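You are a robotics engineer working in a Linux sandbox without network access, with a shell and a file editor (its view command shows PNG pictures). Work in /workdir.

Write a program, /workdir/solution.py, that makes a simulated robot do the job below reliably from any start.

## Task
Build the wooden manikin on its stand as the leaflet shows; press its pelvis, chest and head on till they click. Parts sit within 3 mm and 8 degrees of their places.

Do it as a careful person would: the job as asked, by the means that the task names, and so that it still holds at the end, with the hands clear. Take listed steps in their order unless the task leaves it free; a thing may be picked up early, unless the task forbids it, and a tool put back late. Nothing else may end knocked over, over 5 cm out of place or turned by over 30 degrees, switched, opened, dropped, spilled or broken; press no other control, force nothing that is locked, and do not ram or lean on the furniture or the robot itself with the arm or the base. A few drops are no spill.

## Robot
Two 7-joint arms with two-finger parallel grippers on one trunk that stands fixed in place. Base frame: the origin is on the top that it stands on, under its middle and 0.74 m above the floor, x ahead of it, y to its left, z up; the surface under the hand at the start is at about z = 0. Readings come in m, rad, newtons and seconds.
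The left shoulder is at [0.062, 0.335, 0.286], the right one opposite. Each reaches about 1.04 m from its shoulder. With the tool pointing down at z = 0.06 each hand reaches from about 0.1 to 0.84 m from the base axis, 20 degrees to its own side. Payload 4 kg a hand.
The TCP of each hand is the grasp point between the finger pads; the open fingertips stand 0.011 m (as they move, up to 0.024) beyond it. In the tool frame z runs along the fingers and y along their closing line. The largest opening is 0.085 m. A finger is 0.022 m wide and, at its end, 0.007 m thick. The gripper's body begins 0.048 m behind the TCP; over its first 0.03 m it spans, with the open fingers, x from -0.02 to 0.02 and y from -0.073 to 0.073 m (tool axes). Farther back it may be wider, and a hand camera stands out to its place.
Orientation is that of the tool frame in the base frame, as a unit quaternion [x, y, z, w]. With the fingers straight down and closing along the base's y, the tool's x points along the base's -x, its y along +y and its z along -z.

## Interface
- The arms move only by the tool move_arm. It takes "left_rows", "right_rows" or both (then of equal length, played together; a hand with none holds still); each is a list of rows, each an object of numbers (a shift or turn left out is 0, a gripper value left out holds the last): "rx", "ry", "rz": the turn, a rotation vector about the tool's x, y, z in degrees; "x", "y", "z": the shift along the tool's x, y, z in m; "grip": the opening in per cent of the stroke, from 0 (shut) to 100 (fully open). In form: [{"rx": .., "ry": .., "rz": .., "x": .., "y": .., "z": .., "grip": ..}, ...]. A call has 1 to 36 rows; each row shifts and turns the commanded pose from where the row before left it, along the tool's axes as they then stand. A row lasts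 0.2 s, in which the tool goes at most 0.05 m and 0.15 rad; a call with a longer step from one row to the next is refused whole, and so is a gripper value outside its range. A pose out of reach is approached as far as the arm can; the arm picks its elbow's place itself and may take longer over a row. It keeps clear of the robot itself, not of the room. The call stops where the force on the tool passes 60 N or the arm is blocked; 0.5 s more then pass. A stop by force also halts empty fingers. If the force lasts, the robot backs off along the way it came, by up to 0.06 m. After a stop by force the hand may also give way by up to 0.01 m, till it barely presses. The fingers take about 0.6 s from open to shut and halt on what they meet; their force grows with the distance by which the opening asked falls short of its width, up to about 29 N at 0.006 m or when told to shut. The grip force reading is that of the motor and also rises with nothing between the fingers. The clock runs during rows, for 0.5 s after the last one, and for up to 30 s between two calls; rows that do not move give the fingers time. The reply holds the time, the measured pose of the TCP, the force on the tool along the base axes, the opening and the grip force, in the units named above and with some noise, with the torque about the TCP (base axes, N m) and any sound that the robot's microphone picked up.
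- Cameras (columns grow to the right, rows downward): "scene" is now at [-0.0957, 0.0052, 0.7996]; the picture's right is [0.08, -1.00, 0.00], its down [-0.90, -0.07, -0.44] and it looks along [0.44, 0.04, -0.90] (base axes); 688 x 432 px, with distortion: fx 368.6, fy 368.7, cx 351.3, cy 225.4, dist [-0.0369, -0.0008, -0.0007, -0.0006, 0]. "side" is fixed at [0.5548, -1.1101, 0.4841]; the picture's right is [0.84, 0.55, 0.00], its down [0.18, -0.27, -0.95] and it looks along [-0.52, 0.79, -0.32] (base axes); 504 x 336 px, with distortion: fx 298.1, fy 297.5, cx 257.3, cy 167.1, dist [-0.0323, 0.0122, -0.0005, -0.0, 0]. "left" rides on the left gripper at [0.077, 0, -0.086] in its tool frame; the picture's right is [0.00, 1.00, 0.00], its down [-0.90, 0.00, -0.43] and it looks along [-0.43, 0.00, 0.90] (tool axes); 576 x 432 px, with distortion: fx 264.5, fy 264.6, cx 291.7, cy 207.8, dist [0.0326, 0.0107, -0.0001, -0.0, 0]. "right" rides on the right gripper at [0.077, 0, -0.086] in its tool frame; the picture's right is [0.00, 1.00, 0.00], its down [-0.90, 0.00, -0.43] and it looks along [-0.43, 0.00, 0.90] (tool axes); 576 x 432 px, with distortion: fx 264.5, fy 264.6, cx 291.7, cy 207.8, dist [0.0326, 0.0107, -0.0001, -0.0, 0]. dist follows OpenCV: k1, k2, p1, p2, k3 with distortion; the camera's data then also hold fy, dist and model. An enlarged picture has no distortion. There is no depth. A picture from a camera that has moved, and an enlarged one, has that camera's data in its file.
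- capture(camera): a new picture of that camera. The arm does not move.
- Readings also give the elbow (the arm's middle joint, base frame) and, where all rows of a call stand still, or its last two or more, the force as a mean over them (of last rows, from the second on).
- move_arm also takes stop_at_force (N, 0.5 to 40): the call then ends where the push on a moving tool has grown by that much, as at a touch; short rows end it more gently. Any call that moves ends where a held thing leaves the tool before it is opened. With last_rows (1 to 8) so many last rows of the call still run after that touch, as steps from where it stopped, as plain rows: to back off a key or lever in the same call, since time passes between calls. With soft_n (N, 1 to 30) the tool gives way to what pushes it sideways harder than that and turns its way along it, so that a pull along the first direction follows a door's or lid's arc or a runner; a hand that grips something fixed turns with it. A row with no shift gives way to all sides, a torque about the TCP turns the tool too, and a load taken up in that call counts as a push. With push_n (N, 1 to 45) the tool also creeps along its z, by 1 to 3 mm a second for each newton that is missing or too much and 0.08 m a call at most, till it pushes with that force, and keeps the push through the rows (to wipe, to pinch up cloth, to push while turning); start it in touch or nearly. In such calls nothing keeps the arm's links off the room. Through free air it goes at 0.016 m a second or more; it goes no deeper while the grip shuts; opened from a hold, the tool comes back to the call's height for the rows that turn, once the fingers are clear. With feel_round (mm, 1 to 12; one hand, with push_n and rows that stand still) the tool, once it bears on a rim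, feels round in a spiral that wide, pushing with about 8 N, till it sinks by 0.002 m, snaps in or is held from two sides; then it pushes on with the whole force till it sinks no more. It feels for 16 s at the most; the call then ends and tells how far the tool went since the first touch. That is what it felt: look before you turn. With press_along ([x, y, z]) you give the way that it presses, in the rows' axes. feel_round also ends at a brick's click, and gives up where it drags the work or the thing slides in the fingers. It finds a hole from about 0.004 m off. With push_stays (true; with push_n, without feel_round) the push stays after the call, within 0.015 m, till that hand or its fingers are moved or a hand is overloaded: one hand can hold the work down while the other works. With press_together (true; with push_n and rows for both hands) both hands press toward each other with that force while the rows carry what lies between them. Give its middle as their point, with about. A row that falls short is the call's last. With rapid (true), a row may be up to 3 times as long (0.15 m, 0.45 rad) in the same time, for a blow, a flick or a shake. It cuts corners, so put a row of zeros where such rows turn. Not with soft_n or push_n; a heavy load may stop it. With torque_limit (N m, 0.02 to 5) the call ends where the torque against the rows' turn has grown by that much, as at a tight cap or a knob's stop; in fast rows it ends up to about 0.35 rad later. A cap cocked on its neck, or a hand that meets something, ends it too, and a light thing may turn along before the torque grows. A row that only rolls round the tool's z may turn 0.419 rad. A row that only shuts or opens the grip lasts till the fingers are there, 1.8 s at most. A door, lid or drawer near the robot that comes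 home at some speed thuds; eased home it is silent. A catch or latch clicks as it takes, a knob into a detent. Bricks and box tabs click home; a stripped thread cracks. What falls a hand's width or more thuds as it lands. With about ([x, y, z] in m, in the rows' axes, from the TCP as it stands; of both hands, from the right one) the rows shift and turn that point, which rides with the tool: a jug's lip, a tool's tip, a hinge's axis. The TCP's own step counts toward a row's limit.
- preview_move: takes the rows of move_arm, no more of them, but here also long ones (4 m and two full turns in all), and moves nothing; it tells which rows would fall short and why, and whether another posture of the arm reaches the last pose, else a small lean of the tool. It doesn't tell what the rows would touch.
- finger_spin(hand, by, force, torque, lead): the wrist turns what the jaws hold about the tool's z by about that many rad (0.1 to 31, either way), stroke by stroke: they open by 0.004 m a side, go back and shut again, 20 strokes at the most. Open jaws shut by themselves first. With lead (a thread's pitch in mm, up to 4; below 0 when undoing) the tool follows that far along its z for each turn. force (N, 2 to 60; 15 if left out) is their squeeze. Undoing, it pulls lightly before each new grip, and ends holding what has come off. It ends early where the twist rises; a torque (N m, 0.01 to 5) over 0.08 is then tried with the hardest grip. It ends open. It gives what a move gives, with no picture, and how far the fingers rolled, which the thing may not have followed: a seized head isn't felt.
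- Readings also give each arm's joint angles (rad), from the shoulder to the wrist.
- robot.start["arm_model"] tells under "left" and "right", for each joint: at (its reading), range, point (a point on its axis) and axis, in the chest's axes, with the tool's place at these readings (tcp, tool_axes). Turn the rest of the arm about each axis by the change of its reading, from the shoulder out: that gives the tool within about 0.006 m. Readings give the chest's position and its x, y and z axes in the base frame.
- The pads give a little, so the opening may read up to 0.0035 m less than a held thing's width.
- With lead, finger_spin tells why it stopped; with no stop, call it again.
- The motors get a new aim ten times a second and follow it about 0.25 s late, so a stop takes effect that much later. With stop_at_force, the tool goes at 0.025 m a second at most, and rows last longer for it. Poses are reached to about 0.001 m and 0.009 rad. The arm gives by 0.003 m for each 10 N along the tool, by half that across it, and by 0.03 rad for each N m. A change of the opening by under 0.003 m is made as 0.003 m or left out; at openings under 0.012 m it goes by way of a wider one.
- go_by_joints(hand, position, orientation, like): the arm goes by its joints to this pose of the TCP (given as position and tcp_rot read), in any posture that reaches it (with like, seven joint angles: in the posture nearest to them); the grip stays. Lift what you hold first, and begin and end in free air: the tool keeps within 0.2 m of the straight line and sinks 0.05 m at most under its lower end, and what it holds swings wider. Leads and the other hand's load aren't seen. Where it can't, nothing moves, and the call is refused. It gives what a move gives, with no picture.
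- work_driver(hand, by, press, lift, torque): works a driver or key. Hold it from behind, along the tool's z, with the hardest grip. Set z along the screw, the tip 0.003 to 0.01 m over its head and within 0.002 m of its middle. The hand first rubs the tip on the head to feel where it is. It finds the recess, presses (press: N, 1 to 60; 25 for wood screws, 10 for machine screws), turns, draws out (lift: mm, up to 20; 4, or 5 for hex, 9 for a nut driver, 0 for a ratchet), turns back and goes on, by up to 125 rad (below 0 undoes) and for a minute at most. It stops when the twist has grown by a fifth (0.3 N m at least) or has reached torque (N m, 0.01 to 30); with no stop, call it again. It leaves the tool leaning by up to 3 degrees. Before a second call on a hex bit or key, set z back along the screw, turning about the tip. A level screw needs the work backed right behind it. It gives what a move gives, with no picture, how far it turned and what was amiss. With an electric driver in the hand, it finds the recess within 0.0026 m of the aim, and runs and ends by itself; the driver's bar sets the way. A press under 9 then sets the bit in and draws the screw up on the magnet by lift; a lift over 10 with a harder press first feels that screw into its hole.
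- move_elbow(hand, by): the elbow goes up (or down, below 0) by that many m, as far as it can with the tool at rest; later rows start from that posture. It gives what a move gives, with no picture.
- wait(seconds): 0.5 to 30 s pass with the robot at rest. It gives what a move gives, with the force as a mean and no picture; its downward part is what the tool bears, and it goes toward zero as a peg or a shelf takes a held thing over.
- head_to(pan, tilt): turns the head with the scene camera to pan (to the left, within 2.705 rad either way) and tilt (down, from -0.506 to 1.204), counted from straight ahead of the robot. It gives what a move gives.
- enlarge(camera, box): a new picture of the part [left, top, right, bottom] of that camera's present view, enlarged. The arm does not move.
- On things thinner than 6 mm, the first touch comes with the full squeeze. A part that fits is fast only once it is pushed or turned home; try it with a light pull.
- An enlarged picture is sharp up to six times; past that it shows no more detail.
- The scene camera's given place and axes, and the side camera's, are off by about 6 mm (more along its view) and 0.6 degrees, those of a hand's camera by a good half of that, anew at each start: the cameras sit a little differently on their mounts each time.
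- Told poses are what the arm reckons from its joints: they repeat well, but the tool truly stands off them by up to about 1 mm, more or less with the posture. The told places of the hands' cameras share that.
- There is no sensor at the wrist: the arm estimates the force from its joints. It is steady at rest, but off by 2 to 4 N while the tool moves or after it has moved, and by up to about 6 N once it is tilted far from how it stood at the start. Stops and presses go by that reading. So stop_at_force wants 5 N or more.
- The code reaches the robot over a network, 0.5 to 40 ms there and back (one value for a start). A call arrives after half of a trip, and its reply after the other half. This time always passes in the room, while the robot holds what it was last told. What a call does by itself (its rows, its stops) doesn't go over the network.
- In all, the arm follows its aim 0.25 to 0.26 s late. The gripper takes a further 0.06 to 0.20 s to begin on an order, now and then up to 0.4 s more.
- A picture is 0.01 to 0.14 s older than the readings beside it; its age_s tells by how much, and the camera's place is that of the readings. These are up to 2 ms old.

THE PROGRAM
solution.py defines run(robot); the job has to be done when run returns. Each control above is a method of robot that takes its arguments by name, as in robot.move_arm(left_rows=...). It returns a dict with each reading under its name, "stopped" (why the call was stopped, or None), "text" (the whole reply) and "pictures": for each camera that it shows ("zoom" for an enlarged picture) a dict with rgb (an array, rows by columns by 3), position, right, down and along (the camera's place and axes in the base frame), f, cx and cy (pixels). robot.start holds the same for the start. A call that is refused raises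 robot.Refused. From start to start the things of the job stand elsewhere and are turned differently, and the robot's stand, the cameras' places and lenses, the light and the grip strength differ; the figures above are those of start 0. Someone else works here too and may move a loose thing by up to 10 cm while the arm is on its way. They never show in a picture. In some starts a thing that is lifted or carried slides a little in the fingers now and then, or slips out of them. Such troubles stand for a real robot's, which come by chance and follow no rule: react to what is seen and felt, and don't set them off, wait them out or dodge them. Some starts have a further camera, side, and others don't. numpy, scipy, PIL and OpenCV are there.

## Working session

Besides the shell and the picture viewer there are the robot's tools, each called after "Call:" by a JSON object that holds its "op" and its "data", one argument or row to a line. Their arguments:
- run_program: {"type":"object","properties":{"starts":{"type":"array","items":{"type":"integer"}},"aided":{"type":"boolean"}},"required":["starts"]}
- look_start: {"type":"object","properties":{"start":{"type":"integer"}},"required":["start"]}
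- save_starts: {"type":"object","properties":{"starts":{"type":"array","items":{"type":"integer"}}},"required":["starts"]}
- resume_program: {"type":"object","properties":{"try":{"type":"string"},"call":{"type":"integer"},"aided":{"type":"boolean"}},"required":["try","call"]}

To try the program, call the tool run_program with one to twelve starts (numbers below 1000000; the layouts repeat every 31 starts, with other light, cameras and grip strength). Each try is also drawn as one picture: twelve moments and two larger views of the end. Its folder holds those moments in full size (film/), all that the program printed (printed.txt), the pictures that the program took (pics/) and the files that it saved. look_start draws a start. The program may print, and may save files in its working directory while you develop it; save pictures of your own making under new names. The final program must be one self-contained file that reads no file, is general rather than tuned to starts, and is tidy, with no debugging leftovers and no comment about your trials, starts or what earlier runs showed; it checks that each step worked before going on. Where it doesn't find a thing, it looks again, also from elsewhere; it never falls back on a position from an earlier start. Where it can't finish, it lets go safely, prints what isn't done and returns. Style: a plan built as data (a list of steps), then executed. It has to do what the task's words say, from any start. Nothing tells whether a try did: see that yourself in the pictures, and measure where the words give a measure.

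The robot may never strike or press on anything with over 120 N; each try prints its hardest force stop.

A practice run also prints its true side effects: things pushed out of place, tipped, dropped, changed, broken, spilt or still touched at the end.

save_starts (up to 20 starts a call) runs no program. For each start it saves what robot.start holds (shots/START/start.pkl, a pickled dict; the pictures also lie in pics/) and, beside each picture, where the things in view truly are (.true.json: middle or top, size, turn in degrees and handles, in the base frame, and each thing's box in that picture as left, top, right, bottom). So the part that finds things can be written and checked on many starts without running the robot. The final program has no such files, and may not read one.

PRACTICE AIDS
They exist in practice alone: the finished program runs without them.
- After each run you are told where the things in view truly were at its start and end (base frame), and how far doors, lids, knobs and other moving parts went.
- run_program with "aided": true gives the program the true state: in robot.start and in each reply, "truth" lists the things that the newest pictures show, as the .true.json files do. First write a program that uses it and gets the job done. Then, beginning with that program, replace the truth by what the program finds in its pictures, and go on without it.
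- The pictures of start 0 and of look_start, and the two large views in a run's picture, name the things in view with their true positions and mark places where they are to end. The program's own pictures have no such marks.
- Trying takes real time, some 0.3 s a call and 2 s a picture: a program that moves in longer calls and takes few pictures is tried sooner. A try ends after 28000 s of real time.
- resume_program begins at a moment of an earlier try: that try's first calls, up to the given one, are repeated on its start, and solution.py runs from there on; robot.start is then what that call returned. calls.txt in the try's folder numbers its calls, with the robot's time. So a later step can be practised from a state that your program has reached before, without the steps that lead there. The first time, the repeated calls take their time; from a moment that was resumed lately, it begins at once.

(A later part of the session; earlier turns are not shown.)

```bash
cd /workdir && cat dev/a_base.py && cat dev/e_arm.py
```

```text
"""Builds the wooden manikin on its stand, as the leaflet shows."""
from collections import Counter, deque
from copy import copy
from dataclasses import dataclass
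from functools import cache, cached_property
from itertools import product

import cv2
import numpy as np
from scipy import ndimage
from scipy.optimize import least_squares
from scipy.sparse.csgraph import dijkstra
from scipy.spatial import ConvexHull, cKDTree
from scipy.spatial.distance import cdist
from scipy.spatial.transform import Rotation

MM = 0.001
DEG = np.pi / 180
EX, EY, EZ = np.eye(3)
HANDS = ("left", "right")


# ---------------------------------------------------------------- geometry

def unit(v):
    v = np.asarray(v, float)
    return v / np.maximum(np.linalg.norm(v, axis=-1, keepdims=True), 1e-12)


def norm(v):
    return np.linalg.norm(v, axis=-1)


def rot(axis, angle):
    """Rotation matrices about unit axes; both arguments may be batches."""
    axis, angle = np.asarray(axis, float), np.asarray(angle, float)[..., None, None]
    cross = np.cross(np.eye(3), axis[..., None, :])
    return np.eye(3) + np.sin(angle) * cross + (1 - np.cos(angle)) * (cross @ cross)


def rot_from(vector):
    return rot(unit(vector), norm(vector))


def rot_vector(matrix):
    return Rotation.from_matrix(matrix).as_rotvec()


def frame(rotation=np.eye(3), position=(0, 0, 0)):
    """Homogeneous transforms; both arguments may be batches."""
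    rotation, position = np.asarray(rotation, float), np.asarray(position, float)
    out = np.zeros(np.broadcast_shapes(rotation.shape[:-2], position.shape[:-1]) + (4, 4))
    out[..., :3, :3], out[..., :3, 3], out[..., 3, 3] = rotation, position, 1
    return out


def shift(vector):
    return frame(position=vector)


def raised(pose, height):
    return shift(np.multiply.outer(height, EZ)) @ pose


def inverse(pose):
    back = np.swapaxes(pose[..., :3, :3], -1, -2)
    return frame(back, -(back @ pose[..., :3, 3:])[..., 0])


def apply(pose, points):
    return np.asarray(points) @ np.swapaxes(pose[..., :3, :3], -1, -2) + pose[..., None, :3, 3]


def place(pose, point):
    return pose[..., :3, :3] @ np.asarray(point, float) + pose[..., :3, 3]


def nudged(pose, step):
    """The pose shifted by step[:3] and turned about its own origin by step[3:], in the outer axes."""
    return frame(rot_from(step[3:]) @ pose[:3, :3], pose[:3, 3] + step[:3])


def offset(pose, start):
    """The step that nudges start into pose."""
    return np.r_[pose[:3, 3] - start[:3, 3], rot_vector(pose[:3, :3] @ start[:3, :3].T)]


def wrap(angle):
    return (angle + np.pi) % (2 * np.pi) - np.pi


def angle_between(a, b):
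    return np.arccos(np.clip(np.sum(unit(a) * unit(b), axis=-1), -1, 1))


def line_of(start, end, step=0.01, turn=3 * DEG):
    """Poses along the straight line from start to end, without start."""
    way = offset(end, start)
    count = max(1, int(np.ceil(max(norm(way[:3]) / step, norm(way[3:]) / turn) - 1e-9)))
    return np.array([nudged(start, way * (i + 1) / count) for i in range(count)])
from d_survey import *


# ---------------------------------------------------------------- arms

class Trouble(Exception):
    """A step did not go as it should."""


class NoWay(Trouble):
    """A move cannot be made, and nothing has been met."""


class Chain:
    """Kinematics of one arm, from the model that the robot gives."""

    def __init__(self, model, chest):
        self.low, self.high = np.array(model["range"]).T
        points, axes = apply(chest, model["point"]), unit(model["axis"]) @ chest[:3, :3].T
        self.points, self.axes = np.zeros((7, 3)), np.zeros((7, 3))
        undo = np.eye(4)
        for i, reading in enumerate(model["at"]):
            self.points[i], self.axes[i] = place(undo, points[i]), undo[:3, :3] @ axes[i]
            back = rot(axes[i], -reading)
            undo = undo @ frame(back, points[i] - back @ points[i])
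        tool = frame(Rotation.from_matrix(np.array(model["tool_axes"]).T).as_matrix(), model["tcp"])
        self.tool = undo @ chest @ tool
        self.shoulder = np.r_[self.points[0, :2], self.points[1, 2]]
        self.upper, self.fore, self.wrist = np.diff(np.r_[self.points[[1, 3, 5], 2], self.tool[2, 3]])
        self.signs = np.sign(self.axes[:, 1] + self.axes[:, 2])

    def forward(self, q):
        """Tool poses, joint points and joint axes for a batch of postures."""
        pose = np.broadcast_to(np.eye(4), q.shape[:-1] + (4, 4))
        points, axes = [], []
        for i in range(7):
            points.append(place(pose, self.points[i]))
            axes.append(pose[..., :3, :3] @ self.axes[i])
            turn = rot(self.axes[i], q[..., i])
            pose = pose @ frame(turn, self.points[i] - turn @ self.points[i])
        return pose @ self.tool, np.stack(points, -2), np.stack(axes, -2)

    def postures(self, tools, swivels):
        """Closed-form postures (poses, choices, 7) for the given elbow swivels; NaN where out of reach."""
        def split(m, sign):
            return (np.arctan2(sign * m[..., 1, 2], sign * m[..., 0, 2]), sign * np.arccos(np.clip(m[..., 2, 2], -1, 1)),
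                    np.arctan2(sign * m[..., 2, 1], -sign * m[..., 2, 0]))
        reach = tools[:, :3, 3] - self.wrist * tools[:, :3, 2] - self.shoulder
        cosine = (norm(reach) ** 2 - self.upper ** 2 - self.fore ** 2) / (2 * self.upper * self.fore)
        elbow = np.where(np.abs(cosine) < 1, np.arccos(np.clip(cosine, -1, 1)), np.nan)
        lean = angle_between(reach, EZ) - np.arctan2(self.fore * np.sin(elbow), self.upper + self.fore * np.cos(elbow))
        upright = rot(EZ, np.arctan2(reach[:, 1], reach[:, 0])) @ rot(EY, lean)
        upper = rot(unit(reach)[:, None], swivels) @ upright[:, None]
        wrist = np.swapaxes(upper @ rot(EY, elbow)[:, None], -1, -2) @ (tools[:, None, :3, :3] @ self.tool[:3, :3].T)
        elbow = np.broadcast_to(elbow[:, None], upper.shape[:2])
        found = [np.stack(split(upper, a) + (elbow,) + split(wrist, b), -1) for a in (1, -1) for b in (1, -1)]
        return np.concatenate(found, 1) * self.signs

    def solve(self, tools, q, rounds=3):
        """The postures next to q that reach the poses, and by how much they miss them."""
        for i in range(rounds + 1):
            now, points, axes = self.forward(q)
            spin = np.cross(now[..., :3, :3], tools[..., :3, :3], axis=-2).sum(-1) / 2
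            miss = np.concatenate([tools[..., :3, 3] - now[..., :3, 3], 0.3 * spin], -1)
            if i == rounds:
                return q, norm(miss)
            rate = np.concatenate([np.cross(axes, now[..., None, :3, 3] - points), 0.3 * axes], -1)
            square = np.swapaxes(rate, -1, -2) @ rate + 1e-4 * np.eye(6)
            q = q + np.clip((rate @ np.linalg.solve(square, miss[..., None]))[..., 0], -0.4, 0.4)

    def slack(self, q):
        """How far the postures are from the nearest joint limit."""
        return np.nan_to_num(np.minimum(q - self.low, self.high - q).min(-1), nan=-1)


class Obstacles:
    """What a moving arm must keep off: boxes (pose, half sizes), spheres and points."""

    def __init__(self, boxes, balls=np.zeros((0, 4)), points=np.zeros((0, 3))):
        self.boxes, self.balls, self.tree = boxes, balls, cKDTree(points, balanced_tree=False, compact_nodes=False)

    def plus(self, boxes=(), balls=np.zeros((0, 4))):
        more = copy(self)
        more.boxes, more.balls = self.boxes + list(boxes), np.concatenate([self.balls, balls])
        return more

    def gap(self, centres, radii, enough=0.03):
        """The least free distance round each set of spheres, counted up to what is enough."""
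        flat = centres.reshape(-1, 3)
        radii = np.broadcast_to(radii, centres.shape[:-1]).ravel()
        near = np.empty(len(flat))
        for group, largest in ((radii <= 0.012, 0.012), (radii > 0.012, 0.06)):
            near[group] = self.tree.query(flat[group], eps=0.02, distance_upper_bound=largest + enough)[0]
        bound = radii.max() + enough
        low, high = flat.min(0) - bound, flat.max(0) + bound
        for pose, half in self.boxes:
            if (np.abs(pose[:3, 3] - (low + high) / 2) < np.abs(pose[:3, :3]) @ half + (high - low) / 2).all():
                x, y, z = np.abs(pose[:3, :3].T @ (flat - pose[:3, 3]).T) - half[:, None]
                outside = np.sqrt(np.maximum(x, 0) ** 2 + np.maximum(y, 0) ** 2 + np.maximum(z, 0) ** 2)
                near = np.minimum(near, outside + np.minimum(np.maximum(np.maximum(x, y), z), 0))
        close = self.balls[((self.balls[:, :3] + self.balls[:, 3:] > low) & (self.balls[:, :3] - self.balls[:, 3:] < high)).all(1)]
        if len(close):
            near = np.minimum(near, (cdist(close[:, :3], flat) - close[:, 3:]).min(0))
        return np.minimum((near - radii).reshape(centres.shape[:-1]).min(-1), enough)

    def gap_at(self, tools, balls, enough=0.03):
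        return self.gap(apply(tools, balls[..., :3]), balls[..., 3], enough)


class Link:
    """Calls the robot and keeps its latest readings."""

    def __init__(self, robot):
        self.robot, self.state = robot, dict(robot.start)
        self.clicks = 0

    def call(self, control, **arguments):
        try:
            reply = getattr(self.robot, control)(**arguments)
        except self.robot.Refused as refusal:
            raise NoWay(f"{control} was refused: {refusal}") from None
        self.state.update(reply)
        self.clicks += any(sound in str(reply.get("heard")) for sound in ("snap", "click"))
        return reply


class Camera:
    """One of the robot's cameras."""

    def __init__(self, link, name):
        self.link, self.name, self.lens = link, name, link.robot.start["pictures"][name]
        self.size = np.array(self.lens["rgb"].shape[1::-1])
        self.tint = np.zeros(2)

    def box_round(self, pose, points, margin=8):
        """The part of the raw picture in which the points show, or None."""
        local = apply(inverse(pose), points)
        rays = local[:, :2] / np.maximum(local[:, 2:], 0.01)
        squares = np.minimum(np.sum(rays ** 2, 1, keepdims=True), 2)
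        bend = np.ravel(self.lens.get("dist", (0, 0)))
        pixels = rays * (1 + bend[0] * squares + bend[1] * squares ** 2) * self.lens["f"] + (self.lens["cx"], self.lens["cy"])
        middle, half = (pixels.max(0) + pixels.min(0)) / 2, np.maximum(np.ptp(pixels, axis=0) / 2 + margin, self.size / 12)
        low, high = np.maximum(middle - half, 0), np.minimum(middle + half, self.size)
        return np.r_[low, high] if (high - low > 24).all() else None

    def halves(self):
        """The left and right part of the picture above the fingers."""
        return np.array([(0, 0, 0.53, 0.57), (0.47, 0, 1, 0.57)]) * np.tile(self.size, 2)

    def enlarge(self, box):
        return self.link.call("enlarge", camera=self.name, box=[int(edge) for edge in box])["pictures"]["zoom"]


TOLD_MOUNT = frame(rot(EY, -np.arcsin(0.43)) @ rot(EZ, np.pi / 2), (0.077, 0, -0.086))
SWIVELS = np.arange(-60, 61, 15) * DEG
JOINT_WEIGHTS = np.array([1.0, 1.0, 0.8, 0.8, 0.5, 0.6, 0.35])
HOME = np.array([-1.2, -0.05, 0, 1.6, 0, 1.4, np.pi / 2])
READY = np.array([0.3, 0.3, 0, 1.7, 0, 1.1, np.pi / 2])
FULL_GAP = 0.085
HAND_BODY = np.array([ball for ball in hand_balls(FULL_GAP) if ball[3] > 0.012])
HAND_BULK = np.r_[HAND_BODY, [(0, 0, 0.005, 0.025), (0, 0, -0.04, 0.03)],
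                  [(0, side * y, z, radius) for side in (1, -1) for y, z, radius in ((0.036, 0, 0.026), (0.045, -0.045, 0.034))]]


class Arm:
    """One arm with its gripper and camera."""

    def __init__(self, link, hand, rng):
        start = link.robot.start
        self.link, self.hand, self.rng = link, hand, rng
        self.chain = Chain(start["arm_model"][hand], frame(np.array(start["chest axes"]).T, start["chest position"]))
        self.camera, self.mount = Camera(link, hand), TOLD_MOUNT
        self.column = np.array([(*self.chain.shoulder[:2], z, 0.059 if z < 0.2 else 0.064) for z in np.linspace(0, self.chain.shoulder[2], 12)])
        self.aim = self.pose        # the pose last asked for
        self.load = None            # the part in the fingers, posed in the tool's axes,
        self.width = 0.0            # and how wide it is between them
        self.trail = []             # the poses that lead back to the free air
        self.stops = []             # the postures that it has come through

    def reading(self, name):
        return np.array(self.link.state[f"{self.hand}_{name}"])

    @property
    def pose(self):
        return frame(Rotation.from_quat(self.reading("tcp_rot")).as_matrix(), self.reading("position"))

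    @property
    def joints(self):
        return self.reading("joint angles")

    @property
    def gap(self):
        return float(self.reading("finger_gap"))

    @property
    def force(self):
        return self.reading("contact_force")

    @property
    def carried(self):
        return Body(self.load.kind, self.pose @ self.load.pose)

    @property
    def holding(self):
        return self.load is not None and self.gap > 0.6 * self.width and self.reading("grip_force") > 8

    def exact_pose(self):
        """The tool's pose by the camera's told place: a little off, but without noise, so good for small differences."""
        return told_pose(self.link.call("capture", camera=self.hand)["pictures"][self.hand]) @ inverse(TOLD_MOUNT)

    # Where the arm's links are, and which postures serve.

    def tool_balls(self):
        balls = hand_balls(self.gap)
        return balls if self.load is None else np.concatenate([balls, carried_balls(self.load.kind, self.load.pose)])

    def link_balls(self, points):
        share = np.linspace(0, 1, 7)[:, None]
        return np.concatenate([points[..., None, a, :] * (1 - share) + points[..., None, a + 2, :] * share for a in (1, 3)], -2)

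    def balls(self, joints=None, fine=False):
        """Spheres that cover the arm, as it stands or in another posture."""
        tool, points, _ = self.chain.forward(self.joints if joints is None else joints)
        hand, links = hand_balls(self.gap) if fine else HAND_BULK, self.link_balls(points)
        return np.concatenate([np.c_[apply(self.pose if joints is None else tool, hand[:, :3]), hand[:, 3]],
                               np.c_[links, np.full(len(links), 0.058)], self.column])

    def clearance(self, postures, obstacles, balls):
        tools, points, _ = self.chain.forward(postures)
        hand, links = apply(tools, balls[:, :3]), self.link_balls(points)
        few = np.r_[np.flatnonzero(balls[:, 3] > 0.012), np.arange(0, len(balls), 6)]
        own = (norm(hand[:, few, None] - links[:, None, :7]) - balls[few, 3:] - 0.065).min((1, 2))
        return np.minimum.reduce([obstacles.gap(hand, balls[:, 3]), obstacles.gap(links[:, 4:], 0.06), own])

    def within_reach(self, tools):
        stretch = norm(place(tools, -self.chain.wrist * EZ) - self.chain.shoulder)
        return (stretch > 0.27) & (stretch < 0.73)

    def strain(self, postures):
        """How awkward the postures are."""
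        return (0.4 * np.abs(postures[..., 2]) + 0.15 * np.abs(postures[..., 4]) + 4 * np.maximum(postures[..., 0] - 1.6, 0)
                + 3 * np.maximum(0.35 - self.chain.slack(postures), 0) + 3 * np.maximum(0.6 - postures[..., 3], 0))

    def rough_postures(self, tools, near, swivels=SWIVELS, slack=0.1):
        """For each pose its closed-form postures and what they cost from near; inf for those that don't serve."""
        postures = self.chain.postures(tools, swivels)
        cost = self.strain(postures) + 0.3 * norm((postures - near) * JOINT_WEIGHTS)
        serves = (self.chain.slack(postures) > slack) & (np.abs(postures[..., 2]) < 1.9) & (postures[..., 3] > 0.35)
        return postures, np.where(serves, cost, np.inf)

    def posture_for(self, tools, obstacles, margin, slack):
        """The best posture for the first pose from which the arm also reaches the others, or None."""
        postures, cost = (found[0] for found in self.rough_postures(tools[:1], READY, slack=slack))
        for index in np.argsort(cost)[:4]:
            if np.isfinite(cost[index]):
                first = self.chain.solve(tools[0], postures[index])[0]
                solved, miss = self.chain.solve(tools, np.tile(first, (len(tools), 1)), 5)
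                if miss.max() < 0.001 and self.chain.slack(solved).min() > 0.7 * slack and solved[:, 3].min() > 0.3:
                    if self.clearance(solved, obstacles, HAND_BODY).min() > margin:
                        return first
        return None

    # Moves through free air.

    def exits(self, posture, count=60):
        """Postures with the hand moved up or aside from where it is in this one: the ways out of a narrow spot."""
        moves = self.rng.uniform(0.02, 0.3, (count, 1)) * unit(self.rng.normal(EZ, 0.7, (count, 3)))
        return self.chain.solve(shift(moves) @ self.chain.forward(posture)[0], np.tile(posture, (count, 1)), 5)[0]

    def route(self, goal, obstacles, direct=True):
        """Postures that lead to the goal, from a road map whose edges are checked as they are needed."""
        balls, ends = self.tool_balls(), np.array([self.joints, goal])
        room = self.clearance(ends, obstacles, balls)

        def clear(postures):
            needed = (room - 0.003 + 0.06 * cdist(postures * JOINT_WEIGHTS, ends * JOINT_WEIGHTS)).min(1)
            return self.clearance(postures, obstacles, balls) > np.minimum(needed, 0.02)

        def passable(a, b):
            postures = np.linspace(a, b, int(np.abs(a - b) @ JOINT_WEIGHTS / 0.025) + 3)
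            return all(clear(postures[first::3]).all() for first in range(3))

        if direct and passable(*ends):
            return [goal]
        for scatter, power in ((0.15, 1), (0.3, 1), (0.15, 2), (0.5, 1), (0.3, 2), (0.8, 1)):
            share = np.clip(self.rng.uniform(-0.2, 1.2, (200, 1)), 0, 1)
            nodes = ends[0] + share * (ends[1] - ends[0]) + self.rng.normal(0, scatter, (200, 7))
            nodes = np.concatenate([np.reshape(self.stops[-12:] * direct, (-1, 7)), nodes, *map(self.exits, ends)])
            nodes = np.concatenate([ends, nodes[(self.chain.slack(nodes) > 0.06) & (nodes[:, 1] > -0.55) & (np.abs(nodes[:, 5]) < 1.85) & clear(nodes)]])
            places = np.c_[nodes * JOINT_WEIGHTS, 4 * self.chain.forward(nodes)[0][:, :3, 3]]
            lengths, checked = cdist(places, places) ** power + 0.2, {(0, 1): False}
            while len(checked) < 70:
                before = dijkstra(lengths, indices=0, return_predecessors=True)[1]
                path = [1]
                while path[0] > 0:
                    path.insert(0, before[path[0]])
                if path[0] < 0:
                    break
                for a, b in zip(path, path[1:]):
                    if (a, b) not in checked:
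                        checked[a, b] = passable(nodes[a], nodes[b])
                    if not checked[a, b]:
                        lengths[a, b] = lengths[b, a] = 0
                        break
                else:
                    return list(nodes[path[1:]])
        raise NoWay(f"the {self.hand} arm has no free way")

    def jump(self, tool, posture):
        reply = self.link.call("go_by_joints", hand=self.hand, position=tool[:3, 3].tolist(),
                               orientation=Rotation.from_matrix(tool[:3, :3]).as_quat().tolist(), like=posture.tolist())
        self.aim = tool
        if reply["stopped"] or norm(self.pose[:3, 3] - tool[:3, 3]) > 0.01:
            self.aim = self.pose
            raise Trouble(f"the {self.hand} arm was stopped on its way: {reply['stopped']}")

    def swing(self, start, goal, tool=None):
        """Goes along the straight line in the joints, in pieces that stay near a straight line in the room and that the robot accepts."""
        if np.abs(self.joints - start).max() > 0.5:
            raise NoWay(f"the {self.hand} arm has taken another posture")
        tools = self.chain.forward(np.linspace(start, goal, 21))[0]
        path = tools[:, :3, 3]
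        if norm(path - np.linspace(path[0], path[-1], 21)).max() < 0.12 and path[:, 2].min() > path[[0, -1], 2].min() - 0.03:
            try:
                return self.jump(tools[-1] if tool is None else tool, goal)
            except NoWay:
                if np.abs(goal - start).max() < 0.2:
                    raise
        self.swing(start, (start + goal) / 2)
        self.swing((start + goal) / 2, goal, tool)

    def travel(self, goal, obstacles, tool=None):
        """Goes to a posture through free air; where the robot refuses a leg of the way, it tries another way."""
        if np.abs(goal - self.joints).max() < 0.15 and tool is None:
            return
        for tries in range(5):
            stops = [self.joints] + self.route(goal, obstacles, direct=tries == 0)
            try:
                for i in range(1, len(stops)):
                    self.stops.append(stops[i - 1])
                    self.swing(stops[i - 1], stops[i], tool if i == len(stops) - 1 else None)
                return
            except NoWay:
                higher = raised(self.aim, 0.04)
                if obstacles.gap_at(higher, self.tool_balls()) > 0.02:
                    self.slide(higher, tolerance=0.05)
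        raise NoWay(f"the {self.hand} arm finds no way")

    def visit(self, tools, costs, obstacles):
        """Goes to the cheapest of the poses that can be reached, and tells whether there was one."""
        balls, failures = self.tool_balls(), 0
        postures, strain = self.rough_postures(tools, self.joints)
        costs = costs[:, None] + strain
        order = np.argsort(costs, axis=None)[:min(np.isfinite(costs).sum(), 4000)]
        for first in range(0, len(order), 200):
            which, choice = np.unravel_index(order[first:first + 200], costs.shape)
            free = self.clearance(postures[which, choice], obstacles, HAND_BULK) > 0.02
            for i, j in zip(which[free], choice[free]):
                if np.isfinite(costs[i, j]):
                    posture, miss = self.chain.solve(tools[i], postures[i, j])
                    if miss < 0.001 and self.chain.slack(posture) > 0.07 and self.clearance(posture[None], obstacles, balls)[0] > 0.02:
                        try:
                            self.travel(posture, obstacles, tools[i])
                            return True
                        except NoWay:
                            failures += 1
                            costs[norm((postures - posture) * JOINT_WEIGHTS) < 1.0] = np.inf
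                            if failures == 3:
                                return False
        return False

    # Straight moves and the fingers.

    def glide(self, *goals, step=0.012, rest=0, **options):
        """Goes along straight lines through the goals, and gives the reply."""
        rows = []
        for goal in goals:
            for pose in line_of(self.aim, goal, step, 4 * DEG):
                change, self.aim = inverse(self.aim) @ pose, pose
                values = np.r_[change[:3, 3], rot_vector(change[:3, :3]) / DEG]
                rows.append(dict(zip(("x", "y", "z", "rx", "ry", "rz"), values.tolist())))
        rows += [{"x": 0.0}] * rest
        for first in range(0, len(rows), 36):
            reply = self.link.call("move_arm", **{f"{self.hand}_rows": rows[first:first + 36]}, **options)
            if reply["stopped"]:
                self.aim = self.pose
                break
        return reply

    def slide(self, *goals, tolerance=0.003, **options):
        """A glide that must meet nothing."""
        for way in (goals, goals[-1:]):
            reply = self.glide(*way, **options)
            if not reply["stopped"] and norm(self.pose[:3, 3] - goals[-1][:3, 3]) < 0.003:
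                return
            self.aim = self.pose
            if reply["stopped"] or norm(self.force) > 12:
                raise Trouble(f"the {self.hand} hand was stopped: {reply['stopped']}")
        if norm(self.pose[:3, 3] - goals[-1][:3, 3]) > tolerance:
            raise Trouble(f"the {self.hand} hand falls short of its goal")

    def push(self, force, **options):
        """Bears on what the hand touches with so many newtons."""
        self.glide(rest=10, push_n=force, **options)
        self.aim = self.pose

    def grip(self, gap):
        share = float(np.clip(100 * gap / FULL_GAP, 0, 100))
        self.link.call("move_arm", **{f"{self.hand}_rows": [{"grip": share}, {"x": 0.0}]})

    def enter(self, *goals, **options):
        """A slide out of the free air, which can be retraced."""
        for goal in goals:
            self.trail.append(self.aim)
            self.slide(goal, **options)

    def withdraw(self, legs=None):
        """Retraces the trail, or so many legs of it."""
        for _ in range(legs or len(self.trail)):
            self.slide(self.trail[-1], tolerance=0.03)
            self.trail.pop()
```

```bash
cd /workdir && cat dev/f_room.py dev/d_survey.py
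```

```text
from e_arm import *


# ---------------------------------------------------------------- the room

def box_between(low, high):
    return shift((np.array(low) + high) / 2), (np.array(high) - low) / 2


def viewpoints(arm, eyes, target, rolls, aside=0.0):
    """Tool poses that put the camera at the eyes, with the target in the part of the picture that the fingers leave free."""
    along = unit(target - eyes)
    right = unit(np.cross(along, EZ) - 0.001 * EY)
    axes = np.stack([right, np.cross(along, right), along], -1) @ rot(EZ, rolls) @ rot(EX, -17 * DEG) @ rot(EY, aside)
    return frame(axes, eyes) @ inverse(arm.mount)


def direction(azimuth, elevation):
    return np.stack(np.broadcast_arrays(np.cos(azimuth) * np.cos(elevation), np.sin(azimuth) * np.cos(elevation), np.sin(elevation)), -1)


TABLE = box_between((-1, -2, -0.5), (2, 2, 0))
MAST_FOOT = box_between((-0.1, -0.047, 0), (0.072, 0.047, 0.11))
MAST = np.r_[np.c_[np.linspace((-0.01, 0, 0.1), (-0.12, 0, 0.8), 24), np.full(24, 0.036)], [(-0.12, 0, 0.82, 0.13)]]


class Room:
    """The robot, what it knows of its surroundings, and how it looks at them."""

    def __init__(self, robot):
        self.link, self.rng = Link(robot), np.random.default_rng(0)
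        self.arms = [Arm(self.link, hand, self.rng) for hand in HANDS]
        self.stand = None
        self.loose, self.built = [], []     # the parts that lie about, and those that sit in their places
        self.clutter = np.zeros((0, 3))     # points of other things on the table
        self.boards = []
        self.missed = []                    # tool poses at which a grasp has failed
        self.furniture = [box_between((0.68, -2, 0), (2, 2, 2)), box_between((0.4, -2, 0), (1, 2, 0.28))]
        self.unseen = [box_between((-0.05, -2, 0), (1, 2, 0.18))]

    def other(self, arm):
        return self.arms[arm is self.arms[0]]

    def ground(self):
        return Obstacles([TABLE] + self.boards, points=self.disc())

    def work_area(self):
        """The corners of the stretch of the table on which parts may be set down."""
        y = self.stand.pose[1, 3]
        return (0.15, y - 0.34), (0.44, y + 0.33)

    def floor(self, points):
        """The height of the table, a board or the stand's disc under or just beside each point."""
        height = STAND_HEIGHT * (norm((points - self.stand.pose[:3, 3])[..., :2]) < STAND_RADIUS + 0.002)
        for pose, half in self.boards:
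            height = np.maximum(height, BOARD_HEIGHT * (np.abs(apply(inverse(pose), points))[..., :2] < half[:2] + 0.002).all(-1))
        return height

    def things(self, arm, without=(), extra=(), parked=False):
        """Everything but the ground that an arm must keep off, with the other arm as it stands or parked."""
        bodies = [body for body in self.loose + self.built + list(extra) if body not in without]
        if self.other(arm).load is not None and not parked:
            bodies.append(self.other(arm).carried)
        points = [self.clutter] + [body.skin for body in bodies]
        if self.stand is not None:
            points.append(self.stand.skin[self.stand.skin[:, 2] > STAND_HEIGHT + 0.001])
        balls = np.concatenate([MAST, arm.column, self.other(arm).balls(HOME if parked else None)])
        return Obstacles([MAST_FOOT] + self.furniture + self.unseen, balls, np.concatenate(points))

    def disc(self):
        return self.stand.skin[self.stand.skin[:, 2] < STAND_HEIGHT + 0.001]

    def airspace(self, arm, parked=False):
        """The bounds for long moves, which also keep out of the layer in which a part may have come to stand unseen."""
        return self.things(arm, parked=parked).plus([box_between((-0.05, -2, -1), (2, 2, 0.075))])

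    def look(self, arm, points=None, box=None):
        """An enlarged view of the points from where the hand is, or None if they are out of sight."""
        box = arm.camera.box_round(arm.pose @ arm.mount, points) if box is None else box
        if box is None:
            return None
        picture = arm.camera.enlarge(box)
        screens = np.concatenate([MAST] + [each.balls(fine=True) for each in self.arms])
        return View(picture, arm.pose @ arm.mount, arm.camera.tint, screens)

    def peer(self, arm, eye, target, scatter=0.04, rolls=(0, np.pi), aside=0.0):
        """Brings the hand's camera near the eye, looking at the target; tells whether that could be done."""
        moves = self.rng.normal(0, 1, (150, 3)) * np.linspace(0, 2 * scatter, 150)[:, None]
        turns = self.rng.normal(0, 1, 150) * np.linspace(0, 0.5, 150)
        tools = viewpoints(arm, eye + moves, target, self.rng.choice(rolls, 150) + turns, aside)
        return arm.visit(tools, norm(moves) / scatter + 2 * np.abs(turns), self.airspace(arm))

    def watch(self, arm, points, taken, keep_off=np.zeros((0, 4))):
        """A view of the points from the side, across the directions that are taken already; None if there is none to be had."""
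        target, count = points.mean(0), 2500
        nearest = 0.13 + 1.1 * norm(points - target).max()
        azimuth, elevation, distance = self.rng.uniform((-np.pi, 8 * DEG, nearest), (np.pi, 50 * DEG, nearest + 0.22), (count, 3)).T
        eyes = target + distance[:, None] * direction(azimuth, elevation)
        tools = viewpoints(arm, eyes, target, self.rng.uniform(-np.pi, np.pi, count), self.rng.uniform(-25, 25, count) * DEG)
        costs = 8 * distance + 2 * np.abs(elevation - 22 * DEG)
        for view in taken:
            alike = np.cos(azimuth - np.arctan2(*(view.pose[:2, 3] - target[:2])[::-1])) ** 2
            costs += 3 * alike + 2 * alike ** 4
        obstacles = self.airspace(arm).plus(balls=keep_off)
        free = np.flatnonzero(arm.within_reach(tools))
        free = free[obstacles.gap_at(tools[free], HAND_BULK) > 0.02] if len(free) else free
        screens = np.concatenate([MAST, arm.column, self.other(arm).balls(fine=True)])
        few = points[::1 + len(points) // 40]
        costs[free] += [6 * hidden(eyes[i], few, screens).mean() for i in free]
        return self.look(arm, points) if len(free) and arm.visit(tools[free], costs[free], obstacles) else None

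    def park(self, arm):
        arm.travel(HOME, self.airspace(arm))

    def set_fingers(self, arm, gap):
        """Brings the empty fingers to an opening; where something stands between or beside them, the hand first draws back."""
        before, tools = arm.gap, arm.aim @ shift(-np.outer(np.arange(0, 0.07, 0.015), EZ))
        sweep = np.concatenate([hand_balls(each) for each in np.linspace(before, gap, 8)])
        back = self.things(arm).gap_at(tools, sweep, 0.008).argmax()
        if back:
            arm.slide(tools[back], tolerance=0.02)
        arm.grip(gap)
        if arm.gap > gap + 0.004:
            arm.grip(before)
            raise Trouble(f"something is between the {arm.hand} hand's fingers")

    def make_way(self, arm):
        """Parks the other arm, so that this one can withdraw."""
        try:
            self.park(self.other(arm))
        except NoWay:
            if Obstacles([], self.other(arm).balls()).gap_at(np.array(arm.trail), HAND_BULK).min() < 0.005:
                raise

    # Getting ready.

    def raise_hands(self):
        for arm in self.arms:
            high = frame(arm.pose[:3, :3], np.maximum(arm.pose[:3, 3], (-1, -1, 0.36)))
            if norm(high[:3, 3] - arm.pose[:3, 3]) > 0.005:
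                arm.slide(high, step=0.03)

    def find_stand(self):
        """Looks over the table from several places till the stand's white soles show."""
        grid = Grid((-0.05, -1, 0), (0.7, 1.1, 0), 0.004)
        for x, y in ((0.2, 0.25), (0.2, -0.1), (0.25, 0.6), (0.35, 0.1), (0.35, 0.45), (0.25, -0.45)):
            arm = self.arms[y < 0]
            self.park(self.other(arm))
            if not self.peer(arm, np.array([x, y, 0.55]), np.array([0.27, y, 0])):
                continue
            for spot in dark_discs(self.look(arm, box=np.r_[0, 0, arm.camera.size]), grid):
                guess = shift((*spot, STAND_HEIGHT))
                view = self.look(arm, apply(guess, STAND.pieces[0]))
                pose = view and match_marks(view, guess, np.arange(0, 180, 5) * DEG)
                if pose is not None:
                    self.stand = Body(STAND, frame(rot(EZ, np.arctan2(pose[1, 0], pose[0, 0])), (*pose[:2, 3], STAND_HEIGHT)))
                    x, y = pose[:2, 3]
                    self.furniture = [box_between((x + 0.47, -2, 0), (2, 2, 2)), box_between((-1, y + 0.97, 0), (2, 2, 2)),
                                      box_between((-0.05, -2, 0), (1, y - 0.47, 0.16)),
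                                      box_between((0.42, -2, 0), (1, y - 0.47, 0.28))]
                    self.unseen = [box_between((0, y - 0.5, 0), (1, y + 0.5, 0.09)),
                                   box_between((x + 0.21, y - 0.35, 0), (1, y + 0.35, 0.28))]
                    return
        raise Trouble("the stand is not to be seen")

    def calibrate(self, arm):
        """Finds how the hand's camera sits on its mount, from views of the stand's soles."""
        self.park(self.other(arm))
        target = place(self.stand.pose, SOLE_MARKS.mean((0, 1)))
        toward = np.arctan2(*(arm.chain.shoulder - target)[1::-1])
        far = norm((arm.chain.shoulder - target)[:2]) > 0.65
        sightings, tints = [], []
        for distance, azimuth, elevation, roll, aside in CALIBRATION:
            eye = target + distance * direction(toward + azimuth * DEG / (1 + far), (elevation - 12 * far) * DEG)
            if not self.peer(arm, eye, target, 0.03, [roll * DEG], aside * DEG):
                continue
            view = self.look(arm, apply(self.stand.pose, STAND.pieces[0] * 1.15))
            pose = view and match_marks(view, self.stand.pose, [0])
            if pose is not None:
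                sightings.append((arm.pose, inverse(view.pose) @ pose))
                ring = apply(pose, STAND.pieces[0][:40] * (1.2, 1.2, 1))
                tints.append([sample(hue, view.project(ring[view.shows(ring)])[None])[0] for hue in view.hues])
        if len(sightings) < 4:
            raise Trouble(f"the {arm.hand} camera does not see the stand well enough")
        arm.camera.tint = arm.camera.tint + np.median(np.concatenate(tints, 1), 1)
        tools, seen = np.array(sightings).swapaxes(0, 1)
        marks = SOLE_MARKS[:, ::12].reshape(-1, 3)
        wanted = apply(seen, marks)

        def misfit(x):
            stand = nudged(self.stand.pose, np.r_[x[6:9], 0, 0, x[9]])
            local = apply(inverse(tools @ nudged(arm.mount, x[:6])) @ stand, marks)
            across = local[..., :2] * wanted[..., 2:] / local[..., 2:] - wanted[..., :2]
            middle = across.mean(1, keepdims=True)
            return np.r_[middle.ravel() / 0.0005, (across - middle).ravel() / 0.0002, x[:6] / spread(5, 0.6), x[8] / 0.001]

        x = least_squares(misfit, np.zeros(10), x_scale=0.001, loss="soft_l1").x
        arm.mount, self.stand.pose = nudged(arm.mount, x[:6]), nudged(self.stand.pose, np.r_[x[6:8], 0, 0, 0, x[9]])

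    def overview(self, scatter):
        """Views of the whole table round the stand, from near and far."""
        views = []
        y = self.stand.pose[1, 3]
        for ahead, left in OVERVIEW + self.rng.normal(0, scatter, (len(OVERVIEW), 2)):
            arm = self.arms[bool(y + left < 0)]
            self.park(self.other(arm))
            if self.peer(arm, np.array([ahead, y + left, 0.49 + 2 * scatter]), np.array([0.25, y + 0.9 * left, 0])):
                views += [self.look(arm, box=box) for box in arm.camera.halves()]
        return views

    def survey(self, wanted):
        """Finds the parts that lie about, and what stands round them; while some are missing, it looks again from elsewhere."""
        y, views = self.stand.pose[1, 3], []
        for scatter, more in ((0, 0), (0.05, 0.12)):
            views += self.overview(scatter)
            grid = Grid((0.04 - more, y - 0.47 - more), (0.52 + more / 2, y + 0.42), 0.002)
            self.loose = find_parts(views, grid, wanted, self.built)
            if len(self.loose) == len(wanted):
                break
        self.boards, pegs = find_boards(views, grid, self.loose + self.built)
        wood = find_clutter(views, grid, self.loose + self.built)
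        self.clutter = np.concatenate([wood[(wood[:, 1] < y + 0.38) & (wood[:, 0] > 0.03)], pegs])
        leaflet = find_leaflet(views, self.stand)
        self.unseen = [self.unseen[-1] if leaflet is None else leaflet]


# Distance, azimuth from the arm's side, elevation, roll, and how far aside the picture shows the stand.
CALIBRATION = ((0.38, 0, 70, 0, 0), (0.25, -40, 60, 0, 25), (0.36, -50, 50, 60, -25), (0.25, 0, 45, 90, 0),
               (0.37, 0, 45, 0, 25), (0.25, 45, 55, -60, -25), (0.36, 50, 55, -90, 10), (0.27, 10, 75, -20, -10))
OVERVIEW = ((0.12, -0.34), (0.4, -0.34), (0.4, -0.12), (0.12, -0.12), (0.12, 0.12), (0.4, 0.12), (0.4, 0.34), (0.12, 0.34))
from c_vision import *


# ---------------------------------------------------------------- finding the parts

# Tried in turn while parts are missing: the hull's quorum, whether they may be propped, and the share of an outline that must show.
SEARCHES = ((75, False, 0.72), (55, False, 0.72), (60, True, 0.72), (65, False, 0.55), (60, True, 0.6))


def turn_onto(a, b):
    """The least rotation that takes direction a to b."""
    across = np.cross(a, b)
    return rot(unit(across) if norm(across) > 1e-9 else unit(np.cross(a, EX + 0.1 * EY)), angle_between(a, b))


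def layers(views, image_of, without=()):
    """For each view an image and its weight, which is nil where the robot or a known part is in the way."""
    weights = [view.open * (1 - cv2.dilate(view.silhouette(without), np.ones((5, 5), np.uint8))) for view in views]
    return [(view, cv2.merge([image_of(view) * weight, weight])) for view, weight in zip(views, weights)]


def blend(stack, grid, height):
    """The mean of such images on a level plane; it fades where fewer than three views show the place."""
    total = sum(view.flatten(image, grid, height) for view, image in stack)
    return total[..., 0] / np.maximum(total[..., 1], 2.4)


def find_boards(views, grid, parts):
    """The green peg boards as boxes, and points of their short pegs and their thick post."""
    green = blend(layers(views, lambda view: np.minimum(view.hues[1], 0.05), parts), grid, BOARD_HEIGHT) < -0.08
    green = cv2.morphologyEx(green.astype(np.uint8), cv2.MORPH_OPEN, np.ones((5, 5), np.uint8))
    boxes, inside = [], np.zeros(grid.shape, np.uint8)
    for contour in cv2.findContours(green, cv2.RETR_EXTERNAL, cv2.CHAIN_APPROX_SIMPLE)[0]:
        middle, size, angle = cv2.minAreaRect(contour[:, 0, ::-1].astype(np.float32))
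        if 0.01 < cv2.contourArea(contour) * grid.step ** 2 < 0.06:
            boxes.append((frame(rot(EZ, angle * DEG), (*grid.point(middle), 0)), np.r_[np.array(size) * grid.step / 2 + 0.001, BOARD_HEIGHT]))
            cv2.fillConvexPoly(inside, np.int32(cv2.boxPoints((middle, np.array(size) - 8, angle))[:, ::-1]), 1)
    brown = blend(layers(views, lambda view: np.minimum(view.hues[1] + 0.15, 0.25), parts), grid, BOARD_HEIGHT + 0.004)
    labels, count = ndimage.label((brown > 0.14) & (inside > 0))
    points = [np.zeros((0, 3))]
    for spots in (grid.point(np.argwhere(labels == i + 1)) for i in range(count)):
        top = 0.028 if 22 < len(spots) < 90 else 0.007
        points += [np.c_[spots, np.full(len(spots), BOARD_HEIGHT + height)] for height in np.arange(top, 0, -0.0035)]
    return boxes, np.concatenate(points)


def find_leaflet(views, stand):
    """The leaflet behind the stand as a leaning box, by its bright lower edge; None if that doesn't show."""
    grid = Grid(stand.pose[:3, 3] + (0.13, -0.4, 0), stand.pose[:3, 3] + (0.37, 0.4, 0), 0.002)
    rises = []
    for view in views:
        light, known = view.flatten(view.light, grid, 0), view.flatten(view.open, grid, 0) > 0.99
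        known = known[4:] & known[:-4]
        rises.append([np.clip(light[4:] - light[:-4], -0.3, 0.3) * known, known])
    rise, count = np.sum(rises, 0)
    rise, best = np.float32(rise / np.maximum(count, 1)), (0.07, None)
    for yaw in np.arange(-14, 14.1, 0.5) * DEG:
        span = np.arange(-100, 101)
        line = np.zeros((53, 201), np.float32)
        line[np.round(26 - span * np.tan(yaw)).astype(int), span + 100] = 1 / 201
        scores = cv2.matchTemplate(rise, line, cv2.TM_CCORR)
        if scores.max() > best[0]:
            foot = grid.point(np.array(np.unravel_index(scores.argmax(), scores.shape)) + (28, 100))
            best = scores.max(), frame(rot(EZ, yaw) @ rot(EY, 19.5 * DEG), (*foot, 0))
    return None if best[1] is None else (best[1] @ shift((0.1, 0, 0.137)), np.array([0.105, 0.23, 0.15]))


class Hull:
    """The cells over the table that look like wood in so many per cent of the views, the known parts left aside."""

    def __init__(self, views, grid, known, quorum):
        self.grid, stack = grid, layers(views, lambda view: view.wood, known)
        self.value = np.stack([np.clip(100 * blend(stack, grid, (level + 0.5) * grid.step) - quorum, -30, 10).astype(np.int8)
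                               for level in range(52)], -1)

    def points(self, cells):
        return np.c_[self.grid.point(cells[:, :2]), (cells[:, 2] + 0.5) * self.grid.step]

    def lumps(self):
        """The cells of each connected lump that stands on something."""
        labels, _ = ndimage.label(self.value > 0)
        found = [np.argwhere(labels[box] == i + 1) + [side.start for side in box]
                 for i, box in enumerate(ndimage.find_objects(labels)) if box[2].start < 12]
        return sorted((cells for cells in found if len(cells) > 15), key=len, reverse=True)

    def guesses(self, cells, kinds, propped):
        """Ways in which parts might lie within a lump, at rest on the level or propped at any angle; the best first."""
        low, high = cells.min(0) - (30, 30, 0), cells.max(0) + (31, 31, 0)
        block = np.full((*(high - low)[:2], 60), -30, np.int8)
        a, b = np.maximum(low[:2], 0), np.minimum(high[:2], self.grid.shape)
        block[a[0] - low[0]:b[0] - low[0], a[1] - low[1]:b[1] - low[1], :52] = self.value[a[0]:b[0], a[1]:b[1]]
        spots = np.unique(cells[:, :2], axis=0) - low[:2]
        spots = spots[::1 + len(spots) // 2000]
        spots = np.concatenate([np.c_[spots, np.full(len(spots), lift)] for lift in (0, 4, 7)])
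        strides = np.array(block.strides)
        starts = spots @ strides
        found = []
        for kind in kinds:
            if not 0.4 < len(cells) * self.grid.step ** 3 / kind.volume < (5 if propped else np.inf):
                continue
            for down in kind.slants if propped else kind.rests:
                lying = turn_onto(down, -EZ)
                heights = (kind.corners - kind.middle) @ lying[2]
                if np.ptp(heights) > (high[2] + 6) * self.grid.step:
                    continue
                yaws = np.arange(0, 360, 10) if down[2] > -0.999 else np.arange(0, 360 / (kind.turns or 360), 10)
                turns = rot(EZ, yaws * DEG) @ lying
                points = (kind.core - kind.middle) @ np.swapaxes(turns, 1, 2) - heights.min() * EZ
                shifts = np.floor(points / self.grid.step + (0.5, 0.5, 0)).astype(int) @ strides
                scores = np.array([block.take(starts + each[:, None], mode="clip").sum(0, np.int16) for each in shifts])
                best = scores.max(1)
                for _ in range(2):
                    i = best.argmax()
                    if best[i] > 0:
                        spot = spots[scores[i].argmax()]
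                        middle = np.r_[self.grid.point(spot[:2] + low[:2]), spot[2] * self.grid.step - heights.min()]
                        found.append((best[i], Body(kind, frame(turns[i], middle - turns[i] @ kind.middle))))
                    best[np.abs(wrap((yaws - yaws[i]) * DEG)) < 100 * DEG] = 0
        return sorted(found, key=lambda guess: -guess[0])


def slack_at_rest(body):
    """How far a part that lies about may be from a rough guess."""
    return spread(3, (1, 1, 15) if body.pose[2, 2] > 0.999 else 15)


def seeing(views, body):
    """The views that show most of a part."""
    points = apply(body.pose, body.kind.core[::4])
    shares = np.array([np.mean(view.shows(points) & ~hidden(view.pose[:3, 3], points, view.screens)) for view in views])
    return [views[i] for i in np.argsort(-shares)[:8] if shares[i] > 0.4]


def identify(views, guesses, others, least):
    """The best fit of several guesses at one part, or None if the pictures bear none of them out by the least share."""
    best = (least, None)
    for guess in guesses:
        result = fit(seeing(views, guess), [guess], [slack_at_rest(guess)], others, 0.004, 6)
        merit = result.support() + 0.03 * (guess.pose[2, 2] > 0.999)
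        if merit > best[0] and result.hits.sum() > 60:
            best = merit, result.bodies[0]
    return best[1]


def find_parts(views, grid, wanted, known):
    """The parts of the wanted kinds that lie about, the surest first."""
    found, searches = [], deque(SEARCHES)
    while searches and len(found) < len(wanted):
        (quorum, propped, least), before = searches[0], len(found)
        hull = Hull(views, grid, known + found, quorum)
        for cells in hull.lumps():
            missing = [kind for kind in KINDS if wanted.count(kind) > sum(body.kind is kind for body in found)]
            guesses = hull.guesses(cells, missing, propped)
            likely = [guess for score, guess in guesses[:8] if score > 0.6 * guesses[0][0]]
            found += filter(None, [identify(views, likely, known + found, least)])
        if len(found) == before:
            searches.popleft()
    return found


def find_clutter(views, grid, parts):
    """Points of whatever wood is there besides the parts."""
    hull = Hull(views, grid, parts, 75)
    return hull.points(np.concatenate([np.zeros((0, 3), int)] + hull.lumps()))
```

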